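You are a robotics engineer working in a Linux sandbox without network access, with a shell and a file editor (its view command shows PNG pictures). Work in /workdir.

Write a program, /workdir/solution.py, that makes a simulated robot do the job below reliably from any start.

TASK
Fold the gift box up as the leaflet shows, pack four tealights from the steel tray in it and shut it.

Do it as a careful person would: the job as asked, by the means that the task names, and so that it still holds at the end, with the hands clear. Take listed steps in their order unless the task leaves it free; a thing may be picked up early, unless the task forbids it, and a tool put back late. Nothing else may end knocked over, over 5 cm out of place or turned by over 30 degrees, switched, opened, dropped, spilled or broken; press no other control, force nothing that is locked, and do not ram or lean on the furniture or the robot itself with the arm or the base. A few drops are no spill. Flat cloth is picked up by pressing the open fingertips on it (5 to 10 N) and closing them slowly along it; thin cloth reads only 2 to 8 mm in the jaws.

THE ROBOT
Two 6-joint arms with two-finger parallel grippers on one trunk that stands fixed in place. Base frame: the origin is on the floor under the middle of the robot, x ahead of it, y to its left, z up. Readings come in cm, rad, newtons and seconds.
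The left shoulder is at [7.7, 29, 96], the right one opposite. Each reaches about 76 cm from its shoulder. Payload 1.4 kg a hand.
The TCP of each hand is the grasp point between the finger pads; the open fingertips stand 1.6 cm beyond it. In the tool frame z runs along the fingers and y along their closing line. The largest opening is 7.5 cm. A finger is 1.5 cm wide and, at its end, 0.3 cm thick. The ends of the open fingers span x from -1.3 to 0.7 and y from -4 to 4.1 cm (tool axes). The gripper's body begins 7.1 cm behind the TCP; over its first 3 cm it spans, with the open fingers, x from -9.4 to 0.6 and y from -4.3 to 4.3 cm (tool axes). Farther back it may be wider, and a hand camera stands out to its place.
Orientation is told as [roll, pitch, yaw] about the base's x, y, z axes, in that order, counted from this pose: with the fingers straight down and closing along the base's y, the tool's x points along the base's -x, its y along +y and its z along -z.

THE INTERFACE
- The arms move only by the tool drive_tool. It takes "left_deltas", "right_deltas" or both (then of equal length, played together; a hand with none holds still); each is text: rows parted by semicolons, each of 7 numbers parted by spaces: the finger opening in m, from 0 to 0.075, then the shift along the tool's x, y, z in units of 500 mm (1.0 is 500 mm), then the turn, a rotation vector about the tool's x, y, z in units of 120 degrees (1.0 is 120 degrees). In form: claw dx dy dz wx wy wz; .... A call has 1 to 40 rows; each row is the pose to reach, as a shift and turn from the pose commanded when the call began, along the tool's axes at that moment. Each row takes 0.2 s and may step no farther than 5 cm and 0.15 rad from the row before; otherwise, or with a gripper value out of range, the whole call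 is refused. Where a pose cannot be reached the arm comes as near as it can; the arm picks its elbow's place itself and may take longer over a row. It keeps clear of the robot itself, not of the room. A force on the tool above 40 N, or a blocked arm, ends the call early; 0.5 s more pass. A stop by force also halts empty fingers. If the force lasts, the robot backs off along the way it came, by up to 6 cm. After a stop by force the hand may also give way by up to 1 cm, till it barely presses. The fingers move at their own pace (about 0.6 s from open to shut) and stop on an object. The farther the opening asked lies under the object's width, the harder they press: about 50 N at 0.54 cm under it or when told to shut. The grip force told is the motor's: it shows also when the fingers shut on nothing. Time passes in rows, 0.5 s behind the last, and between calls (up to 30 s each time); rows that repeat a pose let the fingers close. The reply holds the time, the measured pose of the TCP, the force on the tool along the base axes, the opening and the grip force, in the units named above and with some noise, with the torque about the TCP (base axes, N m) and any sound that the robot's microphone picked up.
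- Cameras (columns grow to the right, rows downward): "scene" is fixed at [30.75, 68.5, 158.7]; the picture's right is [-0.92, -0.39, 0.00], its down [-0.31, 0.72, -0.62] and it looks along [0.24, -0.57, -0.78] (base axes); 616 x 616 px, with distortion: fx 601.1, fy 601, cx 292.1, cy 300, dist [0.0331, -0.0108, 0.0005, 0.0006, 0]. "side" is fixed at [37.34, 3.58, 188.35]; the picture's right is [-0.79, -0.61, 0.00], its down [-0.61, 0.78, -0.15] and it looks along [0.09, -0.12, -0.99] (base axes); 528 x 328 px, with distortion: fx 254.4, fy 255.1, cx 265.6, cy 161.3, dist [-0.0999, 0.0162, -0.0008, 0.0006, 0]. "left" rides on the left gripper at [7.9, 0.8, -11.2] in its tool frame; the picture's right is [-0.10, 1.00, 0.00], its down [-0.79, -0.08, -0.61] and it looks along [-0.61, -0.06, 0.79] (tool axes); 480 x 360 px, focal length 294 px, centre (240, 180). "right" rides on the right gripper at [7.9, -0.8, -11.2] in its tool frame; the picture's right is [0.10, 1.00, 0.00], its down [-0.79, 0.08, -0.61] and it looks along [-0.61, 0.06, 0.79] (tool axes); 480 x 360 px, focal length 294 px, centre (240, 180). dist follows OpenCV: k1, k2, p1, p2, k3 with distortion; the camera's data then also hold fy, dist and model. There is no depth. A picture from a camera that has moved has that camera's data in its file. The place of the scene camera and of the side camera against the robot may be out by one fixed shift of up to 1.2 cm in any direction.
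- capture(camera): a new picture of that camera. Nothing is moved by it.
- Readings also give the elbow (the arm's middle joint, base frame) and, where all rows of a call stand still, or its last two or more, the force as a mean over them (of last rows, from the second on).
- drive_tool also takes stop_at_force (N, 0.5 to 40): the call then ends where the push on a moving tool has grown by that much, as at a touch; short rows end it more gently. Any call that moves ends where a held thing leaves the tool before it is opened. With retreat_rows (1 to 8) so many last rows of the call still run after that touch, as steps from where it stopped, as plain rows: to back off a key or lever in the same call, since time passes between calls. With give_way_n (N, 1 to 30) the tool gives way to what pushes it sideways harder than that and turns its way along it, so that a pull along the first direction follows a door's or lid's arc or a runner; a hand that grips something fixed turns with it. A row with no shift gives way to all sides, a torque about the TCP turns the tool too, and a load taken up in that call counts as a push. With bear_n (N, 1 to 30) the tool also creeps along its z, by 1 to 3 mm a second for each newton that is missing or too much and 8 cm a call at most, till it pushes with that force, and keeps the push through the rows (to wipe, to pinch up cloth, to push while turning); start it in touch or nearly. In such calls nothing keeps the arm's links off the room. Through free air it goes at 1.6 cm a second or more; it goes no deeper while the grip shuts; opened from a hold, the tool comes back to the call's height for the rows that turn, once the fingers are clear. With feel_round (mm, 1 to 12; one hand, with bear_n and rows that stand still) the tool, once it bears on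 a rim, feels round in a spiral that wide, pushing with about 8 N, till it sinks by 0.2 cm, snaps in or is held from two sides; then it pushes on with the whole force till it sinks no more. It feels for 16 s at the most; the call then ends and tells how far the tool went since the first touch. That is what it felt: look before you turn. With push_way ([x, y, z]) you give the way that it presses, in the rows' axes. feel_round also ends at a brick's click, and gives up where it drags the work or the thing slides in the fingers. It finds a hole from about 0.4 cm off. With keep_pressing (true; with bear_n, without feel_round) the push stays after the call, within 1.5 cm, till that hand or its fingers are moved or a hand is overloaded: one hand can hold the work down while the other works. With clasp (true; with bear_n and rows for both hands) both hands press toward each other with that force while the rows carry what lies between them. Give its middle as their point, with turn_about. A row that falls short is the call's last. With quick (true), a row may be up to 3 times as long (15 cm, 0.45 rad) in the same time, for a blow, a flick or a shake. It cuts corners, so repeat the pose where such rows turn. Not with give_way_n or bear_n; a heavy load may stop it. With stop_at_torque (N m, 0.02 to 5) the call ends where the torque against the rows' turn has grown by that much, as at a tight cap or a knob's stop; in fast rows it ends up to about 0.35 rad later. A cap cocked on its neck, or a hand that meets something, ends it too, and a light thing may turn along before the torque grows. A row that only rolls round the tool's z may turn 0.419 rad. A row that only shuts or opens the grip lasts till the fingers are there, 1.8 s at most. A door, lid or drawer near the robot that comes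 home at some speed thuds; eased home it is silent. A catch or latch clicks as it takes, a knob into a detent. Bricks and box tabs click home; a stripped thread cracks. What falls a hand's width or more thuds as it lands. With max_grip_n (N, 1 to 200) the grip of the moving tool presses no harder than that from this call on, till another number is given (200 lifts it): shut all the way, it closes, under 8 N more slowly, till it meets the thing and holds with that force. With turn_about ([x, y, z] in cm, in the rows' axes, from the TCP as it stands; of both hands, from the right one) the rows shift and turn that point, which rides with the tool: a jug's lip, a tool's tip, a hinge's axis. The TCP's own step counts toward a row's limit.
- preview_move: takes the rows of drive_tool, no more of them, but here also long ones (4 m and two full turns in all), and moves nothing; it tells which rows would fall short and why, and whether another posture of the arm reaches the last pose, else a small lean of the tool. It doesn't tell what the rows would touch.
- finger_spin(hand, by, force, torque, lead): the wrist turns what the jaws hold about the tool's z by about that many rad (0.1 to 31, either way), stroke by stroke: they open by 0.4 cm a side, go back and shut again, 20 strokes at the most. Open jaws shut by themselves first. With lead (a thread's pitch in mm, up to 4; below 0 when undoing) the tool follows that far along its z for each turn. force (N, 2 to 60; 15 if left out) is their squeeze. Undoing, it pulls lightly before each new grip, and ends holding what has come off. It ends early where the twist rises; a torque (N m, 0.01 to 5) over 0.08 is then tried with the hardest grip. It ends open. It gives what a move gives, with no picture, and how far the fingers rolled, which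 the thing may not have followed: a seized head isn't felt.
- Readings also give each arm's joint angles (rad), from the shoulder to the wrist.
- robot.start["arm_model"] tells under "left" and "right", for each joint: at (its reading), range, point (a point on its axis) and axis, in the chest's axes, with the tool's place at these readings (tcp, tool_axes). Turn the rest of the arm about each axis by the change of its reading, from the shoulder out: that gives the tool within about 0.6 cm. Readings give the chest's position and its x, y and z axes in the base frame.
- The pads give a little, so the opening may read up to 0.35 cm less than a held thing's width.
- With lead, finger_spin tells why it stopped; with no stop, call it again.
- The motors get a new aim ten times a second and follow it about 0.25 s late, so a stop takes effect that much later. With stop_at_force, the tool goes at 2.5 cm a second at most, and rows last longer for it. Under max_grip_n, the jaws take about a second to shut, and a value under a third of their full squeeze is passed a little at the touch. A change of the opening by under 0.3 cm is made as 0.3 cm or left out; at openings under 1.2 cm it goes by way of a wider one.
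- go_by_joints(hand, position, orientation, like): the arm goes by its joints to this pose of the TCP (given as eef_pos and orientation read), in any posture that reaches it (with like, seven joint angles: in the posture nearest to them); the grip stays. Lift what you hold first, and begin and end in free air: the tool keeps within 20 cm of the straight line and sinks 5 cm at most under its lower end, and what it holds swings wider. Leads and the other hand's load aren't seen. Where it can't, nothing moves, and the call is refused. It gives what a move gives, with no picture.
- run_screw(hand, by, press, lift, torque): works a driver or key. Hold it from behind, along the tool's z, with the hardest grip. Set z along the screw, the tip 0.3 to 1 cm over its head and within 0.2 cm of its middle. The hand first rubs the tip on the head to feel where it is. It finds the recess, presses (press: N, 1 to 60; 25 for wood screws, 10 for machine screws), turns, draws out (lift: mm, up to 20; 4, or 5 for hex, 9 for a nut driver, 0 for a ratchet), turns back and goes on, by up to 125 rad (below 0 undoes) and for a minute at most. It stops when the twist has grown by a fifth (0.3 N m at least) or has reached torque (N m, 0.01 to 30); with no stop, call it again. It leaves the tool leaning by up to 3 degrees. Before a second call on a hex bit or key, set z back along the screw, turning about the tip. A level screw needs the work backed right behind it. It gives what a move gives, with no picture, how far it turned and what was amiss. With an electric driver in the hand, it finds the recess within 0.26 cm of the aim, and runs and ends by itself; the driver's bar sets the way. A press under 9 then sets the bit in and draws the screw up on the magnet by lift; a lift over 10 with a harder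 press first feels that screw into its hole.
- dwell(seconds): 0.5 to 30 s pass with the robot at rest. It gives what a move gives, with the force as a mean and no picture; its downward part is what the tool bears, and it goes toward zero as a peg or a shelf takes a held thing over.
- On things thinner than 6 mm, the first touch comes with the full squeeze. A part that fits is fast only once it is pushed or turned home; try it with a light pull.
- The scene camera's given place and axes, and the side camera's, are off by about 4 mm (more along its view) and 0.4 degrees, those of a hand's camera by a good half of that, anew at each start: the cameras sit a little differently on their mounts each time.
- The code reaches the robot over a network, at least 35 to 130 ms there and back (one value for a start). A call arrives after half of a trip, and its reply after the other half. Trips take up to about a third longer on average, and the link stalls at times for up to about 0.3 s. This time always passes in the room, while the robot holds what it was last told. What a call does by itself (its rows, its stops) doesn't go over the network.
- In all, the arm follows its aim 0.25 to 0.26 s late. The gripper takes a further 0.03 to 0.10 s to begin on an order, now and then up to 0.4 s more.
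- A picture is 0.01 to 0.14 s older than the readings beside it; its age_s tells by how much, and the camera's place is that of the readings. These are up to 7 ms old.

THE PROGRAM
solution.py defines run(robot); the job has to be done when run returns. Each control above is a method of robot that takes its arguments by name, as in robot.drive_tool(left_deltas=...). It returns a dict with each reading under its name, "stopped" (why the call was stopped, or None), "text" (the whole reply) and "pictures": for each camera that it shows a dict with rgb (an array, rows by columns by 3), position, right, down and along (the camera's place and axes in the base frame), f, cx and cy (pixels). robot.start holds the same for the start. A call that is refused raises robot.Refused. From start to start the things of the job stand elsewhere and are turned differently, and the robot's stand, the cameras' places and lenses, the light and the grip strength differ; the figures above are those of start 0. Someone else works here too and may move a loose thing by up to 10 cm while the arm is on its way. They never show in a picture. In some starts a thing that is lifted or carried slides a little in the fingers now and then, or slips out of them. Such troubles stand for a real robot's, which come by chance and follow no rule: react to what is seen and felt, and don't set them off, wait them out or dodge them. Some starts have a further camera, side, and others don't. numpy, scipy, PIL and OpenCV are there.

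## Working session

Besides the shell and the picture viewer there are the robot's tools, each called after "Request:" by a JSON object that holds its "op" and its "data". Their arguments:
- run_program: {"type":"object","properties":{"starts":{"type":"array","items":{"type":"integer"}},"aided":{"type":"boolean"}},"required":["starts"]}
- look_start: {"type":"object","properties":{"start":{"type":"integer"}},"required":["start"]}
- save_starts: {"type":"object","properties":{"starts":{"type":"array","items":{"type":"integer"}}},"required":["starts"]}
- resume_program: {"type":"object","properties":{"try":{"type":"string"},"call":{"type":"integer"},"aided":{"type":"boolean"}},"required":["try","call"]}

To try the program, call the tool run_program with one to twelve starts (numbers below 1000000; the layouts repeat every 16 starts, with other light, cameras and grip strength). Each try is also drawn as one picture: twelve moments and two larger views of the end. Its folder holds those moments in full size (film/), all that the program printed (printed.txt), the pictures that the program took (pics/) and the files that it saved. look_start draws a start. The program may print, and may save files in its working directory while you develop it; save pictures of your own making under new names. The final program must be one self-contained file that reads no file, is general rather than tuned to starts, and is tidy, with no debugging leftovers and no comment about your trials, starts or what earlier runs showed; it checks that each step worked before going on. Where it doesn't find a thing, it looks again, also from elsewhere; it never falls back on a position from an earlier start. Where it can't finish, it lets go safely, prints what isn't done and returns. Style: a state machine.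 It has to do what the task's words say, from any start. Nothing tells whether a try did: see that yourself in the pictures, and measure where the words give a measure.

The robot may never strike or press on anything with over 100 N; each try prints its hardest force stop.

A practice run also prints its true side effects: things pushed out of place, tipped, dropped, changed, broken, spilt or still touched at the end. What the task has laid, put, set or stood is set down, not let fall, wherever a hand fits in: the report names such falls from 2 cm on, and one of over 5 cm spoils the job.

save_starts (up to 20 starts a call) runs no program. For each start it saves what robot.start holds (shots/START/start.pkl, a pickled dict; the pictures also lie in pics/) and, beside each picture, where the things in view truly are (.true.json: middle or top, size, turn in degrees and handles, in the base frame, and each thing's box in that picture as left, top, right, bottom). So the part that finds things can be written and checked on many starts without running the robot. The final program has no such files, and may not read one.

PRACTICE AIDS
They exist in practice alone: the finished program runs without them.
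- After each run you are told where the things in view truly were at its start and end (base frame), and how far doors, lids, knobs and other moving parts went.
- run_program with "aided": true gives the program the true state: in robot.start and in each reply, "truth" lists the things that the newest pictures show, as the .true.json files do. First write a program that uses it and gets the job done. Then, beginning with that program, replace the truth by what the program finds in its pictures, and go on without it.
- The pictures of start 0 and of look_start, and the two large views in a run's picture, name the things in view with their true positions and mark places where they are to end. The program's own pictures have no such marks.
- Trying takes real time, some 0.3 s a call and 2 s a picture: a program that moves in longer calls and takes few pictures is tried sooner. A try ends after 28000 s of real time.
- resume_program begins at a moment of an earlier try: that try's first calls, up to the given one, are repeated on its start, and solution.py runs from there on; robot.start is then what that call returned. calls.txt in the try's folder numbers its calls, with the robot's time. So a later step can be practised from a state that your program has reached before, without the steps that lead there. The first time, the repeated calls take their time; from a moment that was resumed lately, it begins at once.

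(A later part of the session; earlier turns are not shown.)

```bash
cd /workdir && ls && wc -l src/*.py dev.py mock.py && cat solution.py
```

```text
__pycache__
cam.py
dev.py
lib.py
mock.py
mont.py
old
pics
runs
shots
solution.py
src
start0
t_search.py
t_see.py
t_shelf.py
v
vis.py
   173 src/a_geometry.py
   122 src/b_box.py
   229 src/c_pictures.py
   243 src/d_belief.py
   285 src/e_arms.py
   397 src/f_folding.py
   218 src/g_packing.py
   244 src/h_job.py
   116 dev.py
   108 mock.py
  2135 total
import sys; sys.path.insert(0,'/workdir')
import dev
def run(robot):
    job=dev.begin(robot); dev.drive(job,job.find_things,until='fold_front_ears')
```

```bash
cd /workdir && cat src/a_geometry.py src/b_box.py
```

```text
"""Fold a mailer box from its flat blank, pack four tealights in it and shut it.

A model of the card is fitted to the pictures before and after each deed. The state machine
at the end of the file goes on only when that fit shows that the deed has worked.
"""
import re
from collections import Counter
from itertools import product

import cv2
import numpy as np
from scipy import ndimage
from scipy.spatial.transform import Rotation

# ---------------------------------------------------------------- geometry
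# Lengths are in cm, forces in N; angles are in degrees unless they are joint angles.

HANDS = ("left", "right")
FINGERS_DOWN = np.diag([-1.0, 1.0, -1.0])


class Failed(Exception):
    """A step that cannot be finished."""


class Lost(Failed):
    """A picture in which the box is not recognised."""


def rotation(vector):
    return cv2.Rodrigues(np.asarray(vector, float))[0]


def rotation_vector(matrix):
    return Rotation.from_matrix(matrix).as_rotvec()


def rx(degrees):
    return rotation([np.radians(degrees), 0, 0])


def ry(degrees):
    return rotation([0, np.radians(degrees), 0])


def rz(degrees):
    return rotation([0, 0, np.radians(degrees)])


def sin(degrees):
    return np.sin(np.radians(degrees))


def cos(degrees):
    return np.cos(np.radians(degrees))


def wrap(degrees):
    return (degrees + 180) % 360 - 180


def azimuth(vector):
    return np.degrees(np.arctan2(vector[1], vector[0]))


def pose(turn=None, place=(0, 0, 0)):
    m = np.eye(4)
    if turn is not None:
        m[:3, :3] = turn
    m[:3, 3] = place
    return m


def shift(x=0.0, y=0.0, z=0.0):
    return pose(place=(x, y, z))


def inverse(m):
    return pose(m[:3, :3].T, -m[:3, :3].T @ m[:3, 3])


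def apply(m, points):
    return np.asarray(points, float) @ m[:3, :3].T + m[:3, 3]


def turn_about(vector, point):
    r = rotation(vector)
    return pose(r, point - r @ point)


def between(a, b, share):
    turn = rotation(share * rotation_vector(a[:3, :3].T @ b[:3, :3]))
    return pose(a[:3, :3] @ turn, a[:3, 3] + share * (b[:3, 3] - a[:3, 3]))


def apart(a, b):
    """Distance and angle (rad) between two poses."""
    return (np.linalg.norm(b[:3, 3] - a[:3, 3]),
            np.linalg.norm(rotation_vector(a[:3, :3].T @ b[:3, :3])))


def twists_at(axes, point):
    """Unit shifts along three axes (columns) and unit turns about them, through a point."""
    return np.block([[axes.T, np.zeros((3, 3))], [np.cross(point, axes.T), axes.T]])


def attitude(yaw, lean=0.0, toward=0.0):
    """Tool axes. The fingers' sloping sides face `yaw` and the camera sits opposite;
    the fingers point `lean` off the vertical, toward `yaw` + `toward`."""
    return rz(yaw + toward) @ ry(-lean) @ rz(-toward) @ FINGERS_DOWN


# ---------------------------------------------------------------- arm kinematics

JOINTS = [0, 1, 3, 4, 5, 6]
TIP = shift(z=1.6)  # the fingertips, seen from the TCP


class Chain:
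    """Kinematics of one arm, up to the point between its fingertips."""

    def __init__(self, model, chest):
        self.zero = np.array(model["at"])[JOINTS]
        self.limits = np.array(model["range"])[JOINTS]
        self.points = apply(chest, np.array(model["point"])[JOINTS])
        axes = np.array(model["axis"])[JOINTS] @ chest[:3, :3].T
        self.axes = axes / np.linalg.norm(axes, axis=1)[:, None]
        tool = Rotation.from_matrix(np.array(model["tool_axes"]).T).as_matrix()
        self.home = chest @ pose(tool, model["tcp"]) @ TIP

    def forward(self, q):
        """The tip's pose, and a point on each joint's axis with that axis."""
        m, points, axes = np.eye(4), np.empty((6, 3)), np.empty((6, 3))
        for i in range(6):
            points[i] = m[:3, :3] @ self.points[i] + m[:3, 3]
            axes[i] = m[:3, :3] @ self.axes[i]
            m = m @ turn_about(self.axes[i] * (q[i] - self.zero[i]), self.points[i])
        return m @ self.home, points, axes

    def tip(self, q):
        return self.forward(q)[0]

    def jacobian(self, q):
        m, points, axes = self.forward(q)
        return np.vstack([np.cross(axes, m[:3, 3] - points).T, axes.T])

    def guess(self, goal):
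        offset = goal[:3, 3] - self.points[0]
        bearing = np.arctan2(offset[1], offset[0])
        fin = np.arctan2(-goal[1, 0], -goal[0, 0])
        roll = np.radians(wrap(np.degrees(fin - bearing)))
        return np.array([bearing, 0.7, 1.5, 0.9, 1.57, np.clip(roll, -2, 2)]) * [
            np.sign(self.axes[0][2]), 1, 1, 1, 1, -np.sign(self.axes[0][2])]

    def solve(self, goal, q, low, high):
        """Joint angles for a tip pose; at a joint's limit the place counts before the attitude."""
        weight = np.array([1, 1, 1, 4, 4, 4.0])
        q = np.clip(q, low, high)
        for _ in range(40):
            m, points, axes = self.forward(q)
            turn = cv2.Rodrigues(goal[:3, :3] @ m[:3, :3].T)[0].ravel()
            error = np.r_[goal[:3, 3] - m[:3, 3], turn] * weight
            jac = np.vstack([np.cross(axes, m[:3, 3] - points).T, axes.T]) * weight[:, None]
            for _ in range(2):
                step = np.linalg.solve(jac.T @ jac + 0.05 * np.eye(6), jac.T @ error)
                held = ((q <= low) & (step < 0)) | ((q >= high) & (step > 0))
                if not held.any():
                    break
                jac[:, held] = 0
            if np.abs(step).max() < 2e-4:
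                break
            q = np.clip(q + step * min(1, 0.3 / np.abs(step).max()), low, high)
        return q


# ---------------------------------------------------------------- the box's cut
# Box frame: origin under the middle of the floor, y toward the lid, z up.
# Panels of the +x side end in "+", their mirror images in "-".

CARD = 0.26
HALF_WIDTH, HALF_LENGTH, EAR_CREASE = 8.15, 8.65, 8.32
WALL, RIM, INNER_WALL, LID, FLAP, WING = 4.77, 0.68, 4.68, 16.3, 3.83, 4.01


class Panel:
    """A convex piece of card, hinged on its parent; the outline lies in the flat blank."""

    def __init__(self, parent, pivot, axis, outline):
        self.parent = parent
        self.pivot = np.array([*pivot, CARD / 2])
        self.axis = np.array([*axis, 0.0])
        outline = np.array(outline, float)
        self.corners = np.c_[outline, np.zeros(len(outline))]
        sides = np.roll(outline, -1, 0) - outline
        outward = np.c_[sides[:, 1], -sides[:, 0], np.zeros(len(sides))]
        self.normals = np.vstack([outward, [0, 0, 1], [0, 0, -1]])
        self.levels = np.r_[(outward[:, :2] * outline).sum(1), CARD, 0]
        samples, tangents = [], []
        for corner, side in zip(outline, sides):
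            length = np.linalg.norm(side)
            count = max(1, int(length / 0.55))
            samples += [[*(corner + side * (i + 0.5) / count), 0] for i in range(count)]
            tangents += [[*(side / length), 0]] * count
        self.samples, self.tangents = np.array(samples), np.array(tangents)
        self.on_crease = (np.abs(np.cross(self.samples - self.pivot, self.axis)[:, 2]) < 1e-6) & bool(parent)


def cut_blank():
    def mirror(outline):
        return [(-x, y) for x, y in outline][::-1]

    def whole(half):
        return half + mirror(half)

    panels = {
        "floor": Panel(None, (0, 0), (1, 0), whole([(8.15, -8.65), (8.15, 8.65)])),
        "front": Panel("floor", (0, -8.65), (-1, 0), whole([(8.2, -13.42), (8.2, -8.65)])),
        "rim": Panel("front", (0, -13.42), (-1, 0), whole([(7.9, -14.1), (8.1, -13.42)])),
        "inner": Panel("rim", (0, -14.1), (-1, 0), whole([(7.55, -18.78), (7.85, -14.1)])),
        "back": Panel("floor", (0, 8.65), (1, 0), whole([(8.15, 8.65), (8.15, 13.42)])),
        "lid": Panel("back", (0, 13.42), (1, 0), whole([(7.65, 13.42), (7.65, 29.72)])),
        "flap": Panel("lid", (0, 29.72), (1, 0), whole([(7.1, 29.72), (6.0, 33.55)])),
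    }
    for s, tag in ((1, "+"), (-1, "-")):
        sided = list if s > 0 else mirror
        panels["side" + tag] = Panel("floor", (8.15 * s, 0), (0, -s), sided(
            [(8.15, -8.32), (12.9, -8.32), (12.9, 8.32), (8.15, 8.32)]))
        panels["front ear" + tag] = Panel("side" + tag, (0, -8.32), (-1, 0), sided(
            [(8.4, -14.3), (11.65, -14.3), (12.7, -12.3), (12.7, -8.32), (8.4, -8.32)]))
        panels["back ear" + tag] = Panel("side" + tag, (0, 8.32), (1, 0), sided(
            [(8.45, 8.32), (12.72, 8.32), (12.72, 11.9), (11.66, 13.78), (8.45, 13.78)]))
        panels["wing" + tag] = Panel("lid", (7.65 * s, 0), (0, -s), sided(
            [(7.65, 13.9), (8.95, 14.5), (10.0, 15.6), (10.85, 16.8), (11.66, 18.3),
             (11.66, 27.4), (7.65, 28.8)]))
    return panels


PANELS = cut_blank()
NAMES = list(PANELS)
HINGES = NAMES[1:]


def hangs_on(name, hinge):
    while name is not None and name != hinge:
        name = PANELS[name].parent
    return name is not None


PARENTS = np.array([NAMES.index(panel.parent or "floor") for panel in PANELS.values()])
MOVES_WITH = np.array([[hangs_on(name, hinge) for hinge in HINGES] for name in NAMES], float)


def panel_poses(box, angles):
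    poses = {}
    for name, panel in PANELS.items():
        if panel.parent is None:
            poses[name] = box
        else:
            fold = turn_about(panel.axis * np.radians(angles.get(name, 0.0)), panel.pivot)
            poses[name] = poses[panel.parent] @ fold
    return poses


def first_hits(poses, origin, directions):
    """For each ray the index of the first panel that it meets (or -1), and how far off."""
    depth, index = np.full(len(directions), 1e9), np.full(len(directions), -1)
    for i, (name, panel) in enumerate(PANELS.items()):
        local = inverse(poses[name])
        rate = directions @ local[:3, :3].T @ panel.normals.T
        rate[np.abs(rate) < 1e-9] = 1e-9
        crossing = (panel.levels - panel.normals @ apply(local, origin)) / rate
        enters = np.where(rate < 0, crossing, 0).max(1)
        leaves = np.where(rate > 0, crossing, 1e9).min(1)
        nearer = (enters < leaves) & (enters < depth)
        depth[nearer], index[nearer] = enters[nearer], i
    return index, depth


def heading(degrees):
    """In the upright plane across a crease (x inward, z up): where a panel folded so far points."""
    return np.array([-cos(degrees), sin(degrees)])


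def on_panels(folds, lengths, off=CARD / 2):
    """In that plane: the end of a row of panels, moved `off` the last one's outer face."""
    total = np.cumsum(folds)
    return [0, CARD / 2] + heading(total) @ lengths + off * heading(total[-1] - 90)


def on_inner_wall(front, roll, along, off=CARD / 2):
    return on_panels([front, 0.55 * roll, 0.45 * roll], [WALL, RIM, along], off)


def on_lid(back, lid, along, off=CARD / 2):
    return on_panels([back, lid], [WALL, along], off)
```

```bash
cd /workdir && cat src/e_arms.py
```

```text
# ---------------------------------------------------------------- moving the arms

STIFFNESS = np.array([80, 80, 80, 12, 10, 10.0])  # of the joints, N m per rad
DEAD_BAND = np.array([0.006, 0.024, 0.016, 0.026, 0.019, 0.016])  # from their friction, rad


class Stop:
    """A place on a hand's way: the tip's pose, the opening, and the force to push with
    at a point that lies `aside` along the fingers' closing line."""

    def __init__(self, tip, gap=None, force=(0, 0, 0), speed=2.5, aside=0.0):
        self.tip, self.gap, self.speed = tip, gap, speed
        self.force = np.r_[force, np.cross(aside * tip[:3, 1], force)]


class Arm:
    """Turns ways of the true fingertips into commands that allow for the joints' offsets,
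    friction and softness."""

    def __init__(self, hand, chain, belief, reply):
        self.hand, self.chain, self.belief = hand, chain, belief
        self.read(reply)
        self.restart()

    def restart(self):
        self.command = self.chain.tip(self.joints)
        self.aim, self.lead = self.joints.copy(), np.zeros(6)
        self.gap, self.force, self.extra = self.opening, np.zeros(6), np.zeros(6)

    def read(self, reply):
        self.joints = np.array(reply[self.hand + "_joint angles"])[JOINTS]
        self.opening = reply[self.hand + "_finger_gap"]
        self.squeeze = reply[self.hand + "_grip_force"]

    @property
    def tip(self):
        return self.chain.tip(self.joints + self.belief.offsets(self.hand))

    @property
    def aimed_tip(self):
        return self.chain.tip(self.aim + self.belief.offsets(self.hand))

    def solve(self, tip, near=None):
        """The joint readings at which the true fingertips stand at a pose."""
        offsets = self.belief.offsets(self.hand)
        low, high = self.chain.limits.T + offsets + [[0.06], [-0.06]]
        low[2], high[3] = 0.7 + offsets[2], 1.42 + offsets[3]
        start = self.chain.guess(tip) if near is None else near + offsets
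        return self.chain.solve(tip, start, low, high) - offsets

    def posture(self, tip):
        """The true joint angles for a pose, and how far short of it they fall."""
        q = self.solve(tip) + self.belief.offsets(self.hand)
        distance, angle = apart(tip, self.chain.tip(q))
        return q, distance + 10 * angle

    def bearing(self, point):
        return azimuth(point - self.chain.points[0])

    def radius(self, point):
        return np.linalg.norm((point - self.chain.points[0])[:2])

    def awkwardness(self, *tips):
        total = 0
        for tip in tips:
            q, shortfall = self.posture(tip)
            total += shortfall + 0.3 * abs(q[5]) + 0.004 * (self.radius(tip[:3, 3]) - 36) ** 2
        return total

    def reaching(self, point, upright_to=43):
        """A pose at a point with the camera toward the shoulder, leaning where it is far off."""
        lean = np.clip(3 * (self.radius(point) - upright_to), 0, 35)
        return pose(attitude(self.bearing(point), lean), point)

    def viewpoint(self, point, distance):
        """A pose from which the hand's camera sees a point well clear of the fingers."""
        return self.reaching(point, 42) @ shift(distance * sin(19) - 7.9, 0, 12.8 - distance * cos(19))

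    def steps(self, stops):
        """Joint aims, openings and forces, one for each row."""
        tip, q, gap, force, steps = self.aimed_tip, self.aim, self.gap, self.force, []
        for stop in stops:
            end_gap = gap if stop.gap is None else stop.gap
            distance, angle = apart(tip, stop.tip)
            count = int(np.ceil(max(distance / stop.speed, angle / min(0.13, 0.1 * stop.speed),
                                    abs(end_gap - gap) / 2.5,
                                    np.linalg.norm(stop.force[:3] - force[:3]) / 4, 0.1) - 0.05))
            for i in range(1, count + 1):
                share = i / count
                q = self.solve(between(tip, stop.tip, share), q)
                steps.append((q, gap + share * (end_gap - gap), force + share * (stop.force - force)))
            tip, gap, force = stop.tip, end_gap, stop.force
        return steps

    def command_for(self, q, lead, force):
        torque = self.chain.jacobian(q).T @ (force + self.extra) / 100
        low, high = self.chain.limits.T + [[0.005], [-0.005]]
        return self.chain.tip(np.clip(q + lead + torque / STIFFNESS, low, high))

    def commands(self, steps):
        """Lead each joint by its dead band in the way that it goes."""
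        rows = []
        for q, gap, force in steps:
            rate = np.clip((q - self.aim) / 0.003, -1, 1)
            self.lead = rate * DEAD_BAND + (1 - np.abs(rate)) * self.lead * 0.7
            self.aim, self.gap, self.force = q, gap, force
            rows.append((self.command_for(q, self.lead, force), gap))
        return rows

    def text_for(self, rows):
        """The rows (tip pose, opening) as drive_tool takes them."""
        origin, lines = TIP @ inverse(self.command), []
        for self.command, gap in rows:
            delta = origin @ self.command @ inverse(TIP)
            numbers = np.r_[np.clip(gap, 0, 7.5) / 100, delta[:3, 3] / 50,
                            rotation_vector(delta[:3, :3]) / np.radians(120)]
            lines.append(" ".join(f"{n:.6f}" for n in numbers))
        return "; ".join(lines)

    def insist(self, limit):
        """Push harder from now on, by what would take up the tip's lag."""
        jacobian = self.chain.jacobian(self.joints)[:3]
        softness = jacobian / STIFFNESS @ jacobian.T / 100
        extra = self.extra[:3] + 0.5 * np.linalg.solve(softness, (self.aimed_tip - self.tip)[:3, 3])
        self.extra[:3] = extra * limit / max(limit, np.linalg.norm(extra))

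    def correction(self):
        """A row that takes up what the joints still lack of their aims."""
        lack = self.aim - self.joints
        onward = np.sign(lack) * np.maximum(np.sign(lack) * self.lead + np.abs(lack), DEAD_BAND)
        self.lead = np.where(np.abs(lack) > 0.003, np.clip(onward, -2 * DEAD_BAND, 2 * DEAD_BAND),
                             0.5 * self.lead)
        return [(self.command_for(self.aim, self.lead, self.force), self.gap)]


class Stopped(Failed):
    """A move that the robot cut short."""


class Body:
    """The robot: both arms and the cameras."""

    def __init__(self, robot):
        self.robot = robot
        start = robot.start
        chest = pose(np.array(start["chest axes"]).T, start["chest position"])
        chains = {hand: Chain(start["arm_model"][hand], chest) for hand in HANDS}
        self.belief = Belief(chains)
        self.arms = {hand: Arm(hand, chains[hand], self.belief, start) for hand in HANDS}
        self.fixed_cameras = [name for name in start["pictures"] if name not in HANDS]

    def call(self, control, **arguments):
        reply = getattr(self.robot, control)(**arguments)
        if "left_joint angles" in reply:
            for arm in self.arms.values():
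                arm.read(reply)
        return reply

    def view(self, name):
        picture = self.call("capture", camera=name)["pictures"][name]
        return View(name, picture, {hand: arm.joints for hand, arm in self.arms.items()},
                    {hand: arm.opening for hand, arm in self.arms.items()})

    def wait(self, seconds):
        self.call("dwell", seconds=seconds)

    def play(self, rows, through=True, **options):
        """Send rows (tip pose, opening) for one hand or both, split where they step too far."""
        length = max(len(r) for r in rows.values())
        rows = {hand: r + r[-1:] * (length - len(r)) for hand, r in rows.items()}
        last = {hand: self.arms[hand].command for hand in rows}
        fine = {hand: [] for hand in rows}
        to_tcp = inverse(TIP)
        for i in range(length):
            spans = [apart(last[hand] @ to_tcp, rows[hand][i][0] @ to_tcp) for hand in rows]
            parts = int(max(max(d / 4.7, a / 0.147) for d, a in spans)) + 1
            for hand in rows:
                tip, gap = rows[hand][i]
                fine[hand] += [(between(last[hand], tip, (k + 1) / parts), gap) for k in range(parts)]
                last[hand] = tip
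        done, count = 0, len(next(iter(fine.values())))
        while done < count:
            reply = self.call("drive_tool", **options, **{
                hand + "_deltas": self.arms[hand].text_for(fine[hand][done:done + 40])
                for hand in fine})
            stop = reply["stopped"] or ("out of reach" if "short by" in reply["text"] else "")
            if through and "held thing left" in stop:
                done += int(re.search(r"row (\d+)", stop)[1])
                for hand in fine:
                    self.arms[hand].command = self.arms[hand].chain.tip(self.arms[hand].joints)
                    fine[hand] = fine[hand][min(done, count - 1):]
                return self.play(fine, through, **options)
            if stop:
                for hand in fine:
                    self.arms[hand].restart()
                raise Stopped(stop)
            done += 40

    def move(self, hand, *stops, **options):
        self.move_both({hand: stops}, **options)

    def move_both(self, ways, **options):
        self.play({hand: self.arms[hand].commands(self.arms[hand].steps(stops))
                   for hand, stops in ways.items()}, **options)

    def trace(self, hand, *ways, limit=4):
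        """Go along one list of stops after the other, pushing harder where the hand lags."""
        arm = self.arms[hand]
        for stops in ways:
            self.move(hand, *stops)
            arm.insist(limit)
        arm.extra = np.zeros(6)

    def grip(self, hand, gap, force=200):
        """Move the fingers alone, and wait until they are there."""
        arm = self.arms[hand]
        arm.gap = gap
        self.play({hand: [(arm.command, gap)]}, max_grip_n=force)

    def settle(self, hand, tolerance=0.2, tries=3):
        """Bring a hand that is in free air to where it was sent."""
        arm = self.arms[hand]
        for _ in range(tries):
            if apart(arm.tip, arm.aimed_tip)[0] < tolerance:
                break
            self.play({hand: arm.correction()})

    def swing(self, hand, tip):
        """Go by the joints; this also makes the robot's own aim known again."""
        arm = self.arms[hand]
        q = arm.solve(tip)
        command = arm.chain.tip(q)
        tcp = command @ inverse(TIP)
        self.call("go_by_joints", hand=hand, position=tcp[:3, 3].tolist(),
                  orientation=Rotation.from_matrix(tcp[:3, :3] @ FINGERS_DOWN).as_euler("xyz").tolist(),
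                  like=np.insert(q, 2, 0).tolist())
        arm.command, arm.aim = command, q
        arm.lead, arm.force, arm.extra = np.zeros((3, 6))


OUTER, MIDDLE, INNER = -1, 0, 1


class Section:
    """A hand that works in the upright plane across a crease, its fingers closing in that plane:
    x runs inward from the crease, z up from the table."""

    def __init__(self, arm, hinge, along=0.0, samples=((0, 0), (0, -35))):
        """`samples` are pairs of x and lean that the hand will have to reach."""
        self.arm, self.hinge, self.along, self.trim = arm, hinge, along, 0.0
        costs = {}
        for self.yaw in (90, -90):
            costs[self.yaw] = arm.awkwardness(*[self.stop((x, 1), lean).tip for x, lean in samples])
        self.yaw = min(costs, key=costs.get)
        self.awkwardness = costs[self.yaw]

    @property
    def frame(self):
        panel = PANELS[self.hinge]
        inward = np.cross(panel.axis, [0, 0, 1])
        origin = panel.pivot * [1, 1, 0] + np.abs(panel.axis) * self.along
        return self.arm.belief.box @ pose(rz(azimuth(inward)), origin)

    @property
    def sense(self):
        return -np.sign(self.yaw)

    def stop(self, point, lean=0.0, finger=MIDDLE, gap=0.0, force=(0, 0), speed=2.5,
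             opening=None, share=1.0):
        """One finger at a point, the hand leaning outward. `opening` is asked for instead of
        `gap` to squeeze; with a `share` under 1 the other finger bears part of the force."""
        x, z = np.asarray(point) - finger * gap / 2 * np.array([cos(lean), sin(lean)])
        frame = self.frame
        tip = frame @ pose(ry(-lean - self.trim) @ attitude(self.yaw), (x, 0, z))
        return Stop(tip, gap if opening is None else opening, frame[:3, :3] @ [force[0], 0, force[1]],
                    speed, finger * self.sense * share * gap / 2)

    def where(self, finger):
        """Where a finger has got to, and how the hand leans."""
        tip = inverse(self.frame) @ self.arm.tip
        across = self.sense * tip[:3, 1]
        point = tip[:3, 3] + finger * across * self.arm.opening / 2
        return point[[0, 2]], np.degrees(np.arcsin(across[2]))
```

```bash
cd /workdir && cat src/f_folding.py
```

```text
# ---------------------------------------------------------------- deeds of the hands

def side_of(hinge):
    return 1 if hinge.endswith("+") else -1


def raised(stop, height, speed=2.5):
    return Stop(shift(z=height) @ stop.tip, stop.gap, speed=speed)


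def backed_off(stop, distance, speed=2.5):
    return Stop(stop.tip @ shift(z=-distance), stop.gap, speed=speed)


def clearance(spheres, others):
    distances = np.linalg.norm(spheres[0][:, None] - others[0], axis=2)
    return (distances - spheres[1][:, None] - others[1]).min()


class Hands(Body):
    """What the hands can do to the card, the tray and the tealights."""

    HOVER = (-1, 8.5)  # over a crease: clear of a standing wall, and near enough to see it well

    def __init__(self, robot):
        super().__init__(robot)
        self.parked, self.holding, self.work_place = set(), set(), None

    # -- getting about

    def look(self, hand):
        """Bring the belief up to date with the hand's camera. Returns the picture."""
        view = self.view(hand)
        if not self.belief.see(view):
            raise Lost("the box is not where it was")
        if self.work_place is not None and not self.box_is_at(self.work_place):
            raise Failed("the box has left its place")
        return view

    def box_is_at(self, place):
        distance, angle = apart(self.belief.box, place)
        return distance < 3.5 and np.degrees(angle) < 10

    def rise(self, hand):
        arm = self.arms[hand]
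        tops = [apply(m, PANELS[name].corners)[:, 2].max() for name, m in self.belief.poses().items()]
        lack = max(self.belief.table + 11, max(tops) + 4) - arm.aimed_tip[2, 3]
        self.holding.discard(hand)
        if lack > 1:
            self.move(hand, Stop(arm.aimed_tip), Stop(shift(z=lack) @ arm.aimed_tip))

    def park(self, hand):
        if hand not in self.parked:
            self.rise(hand)
            aside = 42 if hand == "left" else -42
            self.swing(hand, pose(attitude(0), (30, aside, self.belief.table + 24)))
            self.parked.add(hand)

    def approach(self, hand, tip, gap=None):
        """Bring a hand over its work; the other one makes way, unless it holds the box."""
        for other in set(HANDS) - {hand} - self.holding:
            self.park(other)
        self.rise(hand)
        self.parked.discard(hand)
        self.swing(hand, tip)
        if gap is not None:
            self.move(hand, Stop(tip, gap), max_grip_n=200)

    def let_go(self, hand):
        arm = self.arms[hand]
        if hand not in self.parked:
            arm.extra, arm.gap = np.zeros(6), arm.opening
            self.move(hand, Stop(arm.tip, min(7.5, arm.opening + 2), speed=1))
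            self.rise(hand)

    # -- raising a panel with one hand

    def press_down(self, cut, foot):
        """Set the inner finger on the card, `foot` inside the crease, and the outer one on the
        table. Returns where the inner one has come to stand."""
        hand, cut.trim = cut.arm.hand, 0.0
        self.move(hand, cut.stop(self.HOVER, gap=7.5), cut.stop((foot - 3.75, 1), gap=7.5))
        self.settle(hand)
        self.move(hand, cut.stop((foot, CARD), 2, INNER, 7.5, speed=0.7),
                  cut.stop((foot, CARD), 2, INNER, 7.5, (0, -20), 1, share=0))
        point, lean = cut.where(INNER)
        cut.trim = lean - 2
        return point[0]

    def release(self, cut, foot, lean, end_lean, gap):
        """Open, so that the panel springs back, and draw the hand out."""
        cut.arm.gap = cut.arm.opening
        free = cut.stop((foot, CARD), end_lean, INNER, gap, speed=1)
        ways = [cut.stop((foot, CARD), lean, INNER, gap, (0, -17), 0.5),
                cut.stop((foot, CARD), end_lean, INNER, gap, (0, -8), 1), free, backed_off(free, 5)]
        cut.trim = 0.0
        self.move(cut.arm.hand, *ways, cut.stop(self.HOVER, gap=7.5))

    def pinch(self, cut, length, angle, most=35, top=120, end=None, foot=7.0):
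        """The inner finger holds the card down; the outer one catches the panel's edge and lifts
        it, up to `top`, as the hand tilts by `most`. Closing then folds it on, to `end`.
        Returns whether the edge stayed on the finger."""
        hand, flat = cut.arm.hand, angle < 5
        foot = self.press_down(cut, min(foot, (7.0 if flat else 6.7) - length * cos(angle)))
        span, share = foot + length * cos(angle), 0.4 if flat else 0.9
        catch = cut.stop((foot, CARD), 2, INNER, span, (0, -26), 1, span - 2, share)
        self.move(hand, cut.stop((foot, CARD), 2, INNER, 7.5, (0, -26), 1, share=share), *[catch] * 5,
                  max_grip_n=16 if end is None else 14)
        if cut.arm.opening < span - 1.3:
            self.release(cut, foot, 2, 2, 7.5)
            return False
        if flat:
            foot = cut.arm.opening - length
        way, overlap = [], length * sin(angle)
        for fold in np.arange(angle, top, 5):
            edge = np.array([foot + length * cos(fold), length * sin(fold)])
            chord = np.linalg.norm(edge)
            tilt = (azimuth(edge) - np.degrees(np.arcsin(overlap / chord))
                    - 2 * max(0, 1 - (fold - angle) / 30))
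            if tilt > most:
                break
            way.append((tilt, np.sqrt(chord ** 2 - overlap ** 2)))
            if fold - tilt > 65:
                break
        (tilt, gap), least = way[-1], 0.0
        if end is not None:
            least = max(0.0, foot * cos(tilt) + length * cos(end - tilt))
            way += [(tilt, g) for g in np.linspace(gap, least + CARD, 7)[1:]]
        stops = [cut.stop((foot, CARD), -t, INNER, g, (0, -30), 0.6, max(g - 2, least)) for t, g in way]
        chunk = 10 if flat else 5
        for i in range(0, len(stops), chunk):
            self.move(hand, *stops[i:i + chunk])
        kept = cut.arm.opening > way[-1][1] - 1.2
        self.release(cut, foot, -tilt, -tilt, 6.5)
        return kept

    def flatten(self, cut, length, angle, end, foot, seconds):
        """Lay a standing panel over on the card, so that it springs back to about upright."""
        hand = cut.arm.hand
        foot = self.press_down(cut, min(foot, 6.7 - length * cos(angle)))

        def stop(fold, tilt, speed):
            if fold - tilt < 90:
                gap = foot * cos(tilt) + length * cos(fold - tilt) - 0.25
            else:
                gap = (foot * sin(fold) + CARD / 2 * (1 + cos(fold))
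                       - 0.3 * cos(fold - tilt)) / sin(fold - tilt) - 0.4
            return cut.stop((foot, CARD), -tilt, INNER, gap, (0, -26), speed)

        self.move(hand, cut.stop((foot, CARD), 0, INNER, 7.5, (0, -26), 1), stop(angle, 5, 1), max_grip_n=25)
        for fold in np.linspace(angle, end, 5)[1:]:
            tilt = min(28, 5 + (fold - angle) / 2)
            self.move(hand, stop(fold, tilt, 0.6))
        if seconds:
            self.wait(seconds)
        self.release(cut, foot, -tilt, -10, 7.5)

    def fold_up(self, cut, length, enough, end=None, foot=4.6, seconds=0):
        """Pinch a panel, round after round, until it stays at `enough`. Card springs back, so
        the last round lays it over to `end`; without one the crease keeps most of its spring."""
        hand, hinge, belief = cut.arm.hand, cut.hinge, self.belief
        self.approach(hand, cut.stop((-1, 14)).tip)
        self.look(hand)
        self.move(hand, cut.stop(self.HOVER, gap=7.5))
        for _ in range(9):
            self.look(hand)
            angle = max(0.0, belief.angles[hinge])
            if angle >= enough:
                return
            belief.loosen(2, *[name for name in HINGES if PANELS[name].parent == hinge])
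            if angle < 8:
                belief.expect_fold(hinge, 14)
                if not self.pinch(cut, length, 0.0 if angle < 5 else angle, most=30, top=40):
                    belief.guesses.insert(0, {hinge: angle})
            elif angle < 22:
                belief.expect_fold(hinge, 32, angle)
                self.pinch(cut, length, angle)
            elif end is None:
                belief.expect_fold(hinge, 50, angle)
                self.pinch(cut, length, angle, most=25, end=100, foot=3.4)
            elif angle < 55:
                belief.expect_fold(hinge, 75, angle)
                self.pinch(cut, length, angle, most=36, end=135, foot=3.4)
            else:
                belief.expect_fold(hinge, 86, angle)
                self.flatten(cut, length, angle, end, foot, seconds)
                end = min(end + 6, 172)
        raise Failed(f"the {hinge} does not stay up")

    def right_wall(self, hand, hinge):
        """Push a side wall that has sagged outward back past the upright."""
        cut = Section(self.arms[hand], hinge, -2, [(2, 0)])
        edge = -WALL * cos(min(90, self.belief.angles[hinge]))

        def stop(x, z, speed=2.5):
            return cut.stop((x, z), 0, OUTER, 4, speed=speed)

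        self.approach(hand, stop(edge - 1.5, 11).tip, 4)
        self.belief.expect_fold(hinge, 85)
        self.move(hand, stop(edge - 1.5, 7), stop(edge - 1.5, 3.2), stop(edge - 0.5, 3.2))
        self.trace(hand, [stop(-0.2, 3.2, 1)], [stop(0.5, 3.2, 1)])
        self.wait(5)
        self.move(hand, stop(-1.7, 3.2, 1), stop(-1.7, 10))
        self.look(hand)

    # -- moving and holding the box

    def carry(self, goal):
        """Take the box by a standing side wall and slide it to a place."""
        belief = self.belief

        def cost(cut):
            there = goal @ inverse(belief.box) @ cut.stop((0, 1.8)).tip
            return cut.awkwardness + cut.arm.awkwardness(there) + 0.05 * abs(cut.along - 2)

        cut = min((Section(arm, hinge, along, [(0, 0)]) for arm in self.arms.values()
                   for hinge in ("side+", "side-") if belief.angles[hinge] > 60
                   for along in (-4, 0, 4)), key=cost)
        hand, arm = cut.arm.hand, cut.arm
        self.approach(hand, cut.stop((0, 10)).tip, 4)
        self.look(hand)
        lean = 90 - belief.angles[cut.hinge]
        point = on_panels([90 - lean], [1.7], 0)
        grasp = cut.stop(point, lean, gap=4, speed=1.5)
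        self.move(hand, raised(grasp, 7), backed_off(grasp, 4), grasp)
        self.settle(hand)
        self.grip(hand, 0, 40)
        if arm.opening > 0.8:
            raise Failed("the side wall is not between the fingers")
        held, end = inverse(arm.tip) @ belief.box, Stop(goal @ inverse(belief.box) @ grasp.tip, 0)
        try:
            self.move(hand, raised(Stop(grasp.tip), 0.3), raised(end, 0.3, 1.5), end, through=False)
            self.settle(hand)
        finally:
            belief.expect_box(arm.tip @ held, 1.0, 4)
            belief.loosen(3, cut.hinge)
        self.move(hand, Stop(end.tip, 4), Stop(end.tip, 4), raised(Stop(end.tip), 9))
        self.look(hand)

    def hold_floor(self, hand, busy):
        """Press the floor down with shut fingers, leaning away from the other hand's `busy` poses."""
        arm, belief = self.arms[hand], self.belief
        other = next(a for a in self.arms.values() if a is not arm)
        taken = [np.concatenate(part) for part in zip(
            *[arm_spheres(other.chain, other.posture(tip)[0]) for tip in busy])]
        card = np.vstack([apply(m, PANELS[name].samples) for name, m in belief.poses().items()])
        card = card[card[:, 2] > belief.table + 1]
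        choices = []
        for x, roll, toward, lean in product((-3, 0, 3), (-90, -45, 0, 45, 90), range(-60, 61, 30), (20, 35)):
            point = apply(belief.box, (x, 6, 0.2))
            tip = pose(attitude(arm.bearing(point) + roll, lean, toward - roll), point)
            q, shortfall = arm.posture(tip)
            centres, radii = arm_spheres(arm.chain, q)
            room = min(clearance((centres[1:], radii[1:]), (card, 0)),
                       (centres[3:, 2] - radii[3:]).min() - belief.table)
            choices.append((min(clearance((centres, radii), taken), 4) + 2 * min(room, 1.5)
                            - 5 * shortfall - 0.02 * lean - 0.005 * abs(roll), inverse(belief.box) @ tip))
        grasp = max(choices, key=lambda choice: choice[0])[1]
        self.approach(hand, shift(z=11) @ belief.box @ grasp, 0)
        self.look(hand)
        tip = belief.box @ grasp
        self.move(hand, Stop(shift(z=8) @ tip), Stop(shift(z=2) @ tip), Stop(tip, speed=1),
                  Stop(tip, force=(0, 0, -22)))
        self.holding.add(hand)

    def hold_front(self, hand):
        """Take the rolled front wall between the fingers."""
        cut = Section(self.arms[hand], "front")
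        self.approach(hand, cut.stop((0.33, 10)).tip, 4)
        self.look(hand)
        self.move(hand, cut.stop((0.33, 8), gap=4), cut.stop((0.33, 1.5), gap=4))
        self.settle(hand)
        grasp = cut.stop((0.33, 1.5))
        self.move(hand, grasp, grasp, cut.stop((0.33, 1.5), force=(0, -5)), max_grip_n=30)
        self.belief.expect_shift(0.3, 1.5)
        self.holding.add(hand)

    # -- the ears

    def ear_stop(self, arm, hinge, fold, off=0.0):
        """A fingertip low on an ear's outer face, where the side wall bears the push best."""
        belief, side, end = self.belief, side_of(hinge), -1 if "front" in hinge else 1
        ear = panel_poses(belief.box, {**belief.angles, hinge: fold})[hinge]
        length = np.ptp(PANELS[hinge].corners[:, 1])
        point = apply(ear, (side * (HALF_WIDTH + 1), end * (EAR_CREASE + 0.7 * length), -off))
        point[2] = belief.table + 1.2
        outward, away, bearing = azimuth(-ear[:3, 2]), azimuth(end * belief.box[:3, 1]), arm.bearing(point)
        wanted = wrap(away - bearing) + (wrap(outward - away) if fold > 90 else 0)
        yaw = bearing + np.clip(wanted, -108, 108)
        lean = np.interp(fold, (110, 135), (0, 22)) * sin(min(90, 1.5 * abs(bearing + wanted - yaw)))
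        gap = np.interp(fold, (100, 120), (4, 0))
        finger = np.sign(side * belief.box[:3, 0] @ attitude(away)[:, 1])
        return Stop(pose(attitude(yaw, lean, outward + 180 - yaw), point) @ shift(-0.7, -finger * gap / 2),
                    gap, speed=1.5)

    def fold_ear(self, hand, hinge, enough):
        """Sweep an ear inward, far past its place, until it stays at `enough`."""
        arm, belief = self.arms[hand], self.belief

        def stop(fold, off=0.0):
            return self.ear_stop(arm, hinge, fold, off)

        self.approach(hand, raised(stop(belief.angles[hinge], 1.5), 10).tip, 4)
        self.look(hand)
        for end in (155, 162, 166):
            angle = belief.angles[hinge]
            if angle >= enough:
                return
            belief.expect_fold(hinge, 80, angle)
            belief.loosen(6, PANELS[hinge].parent)
            self.move(hand, raised(stop(angle, 1.5), 8), raised(stop(angle, 1.5), 5), stop(angle, 1.5))
            self.settle(hand)
            folds = [fold for fold in (15, 40, 65, 90, 112, 134, end) if fold > angle + 5]
            self.trace(hand, *[[stop(fold - 10), stop(fold)] for fold in folds], [stop(end)])
            self.wait(2)
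            self.move(hand, stop(end - 20), stop(115), stop(95), raised(stop(95), 9))
            self.look(hand)
        if belief.angles[hinge] < enough:
            raise Failed(f"the {hinge} does not stay in")

    # -- the double front wall

    # Pairs of the front wall's angle and the roll over its rim, as the three creases share them
    # when the inner wall is pushed near its end.
    ROLL_WAY = ((15, 10), (30, 14), (46, 20), (62, 28), (74, 38), (78, 55), (79, 75), (81, 95),
                (83, 113), (85, 130))

    def front_angles(self):
        angles = self.belief.angles
        return angles["front"], angles["rim"] + angles["inner"]

    def expect_front(self, *pairs):
        self.belief.guesses = [{"front": front, "rim": 0.5 * roll, "inner": 0.5 * roll} for front, roll in pairs]
        self.belief.loosen(5, "front ear+", "front ear-", "side+", "side-")
        self.belief.expect_shift(0.4, 1.5)

    def sweep_stop(self, cut, front, roll):
        lean = np.interp(front + roll, (150, 200), (55, 30))
        return cut.stop(on_inner_wall(front, roll, 3.5), lean, OUTER, 7.5, 1.5 * heading(front + roll + 90), 1.5)

    def sweep_front(self, hand):
        """Kink the inner wall's end up, slide a finger under it and sweep the whole front up and over."""
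        arm = self.arms[hand]
        cut = Section(arm, "rim")
        self.approach(hand, cut.stop((-1, 11)).tip, 7.5)
        self.look(hand)
        if sum(self.front_angles()) < 10:
            self.expect_front((0, 5))
            if not any(self.pinch(cut, RIM + INNER_WALL, 0.0, most=32, top=50) for _ in range(3)):
                raise Failed("the inner wall's edge slips off the finger")
            self.look(hand)
        cut.hinge = "front"

        def under(x, z, force=(0, 0), speed=1.0):
            return cut.stop((x, z), 55, OUTER, 7.5, force, speed)

        self.expect_front((47, 50), (47, 15), (0, 5), (25, 25), (70, 60), (55, 85))
        self.move(hand, under(-12.5, 5, speed=3), under(-11.5, 1.2, speed=1.5))
        self.settle(hand)
        self.move(hand, under(-11.5, 0.25, (0, -4)))
        self.trace(hand, [under(-9.5, 0.25, (2, -4))], [under(-8.4, 0.25, (2, -4))], limit=3)
        self.trace(hand, *[[self.sweep_stop(cut, *pair)] for pair in self.ROLL_WAY[:-1]], limit=5)
        self.wait(3)
        self.move(hand, cut.stop(on_inner_wall(75, 75, 3.5), 45, OUTER, 7.5, speed=1.5),
                  cut.stop(on_inner_wall(55, 50, 3.5, 2), 45, OUTER, 7.5), cut.stop((-5, 14), gap=7.5))
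        self.look(hand)

    def tuck_front(self, hand):
        """Roll the inner wall down with one finger while the other backs the front wall,
        then squeeze the two walls together at their feet, so that the tabs take."""
        cut = Section(self.arms[hand], "front")
        self.approach(hand, cut.stop((-5, 14)).tip, 5)
        self.look(hand)
        start = self.front_angles()

        def astride(front, roll, off=0.2, push=2.0):
            lean = np.interp(roll, (55, 80, 97, 113, 130), (50, 40, 30, 20, 12))
            point, outward = on_inner_wall(front, roll, 3.6, off), heading(front - 90)
            gap = ((point - [0, CARD / 2]) @ outward - CARD / 2) / (outward @ [cos(lean), sin(lean)])
            gap = np.clip(gap, 4.5 if roll < 95 else 3.3, 7.5)
            return cut.stop(point, lean, INNER, gap, push * heading(min(front + roll + 100, 265)), 1 if push else 2)

        def at_foot(z, gap, force, lean=0, x=-0.1):
            return cut.stop((x, z), lean, OUTER, gap, force, 1)

        self.expect_front((90, 180), (53, 86), (70, 60), (50, 50), (70, 115), start)
        self.move(hand, astride(*start, 3, 0), astride(*start, 1, 0))
        self.settle(hand)
        self.trace(hand, *[[astride(*pair)] for pair in self.ROLL_WAY if pair[1] > min(start[1] + 5, 110)],
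                   *[[at_foot(z, 3.3, (0, -2), 5, -0.3)] for z in (1.8, 0.9, 0.3, 0.2)], limit=6.5)
        for gap in (2.4, 1.8, 1.2, 0):
            self.move(hand, *[at_foot(0.35, gap, (1, -1))] * 2)
        self.trace(hand, *[[at_foot(0.35, 0, (2, 0), x=0.4)]] * 2, limit=6)
        self.move(hand, cut.stop((0.4, 1), gap=3, speed=1.5), cut.stop((0.4, 11), gap=3))
        self.look(hand)
```

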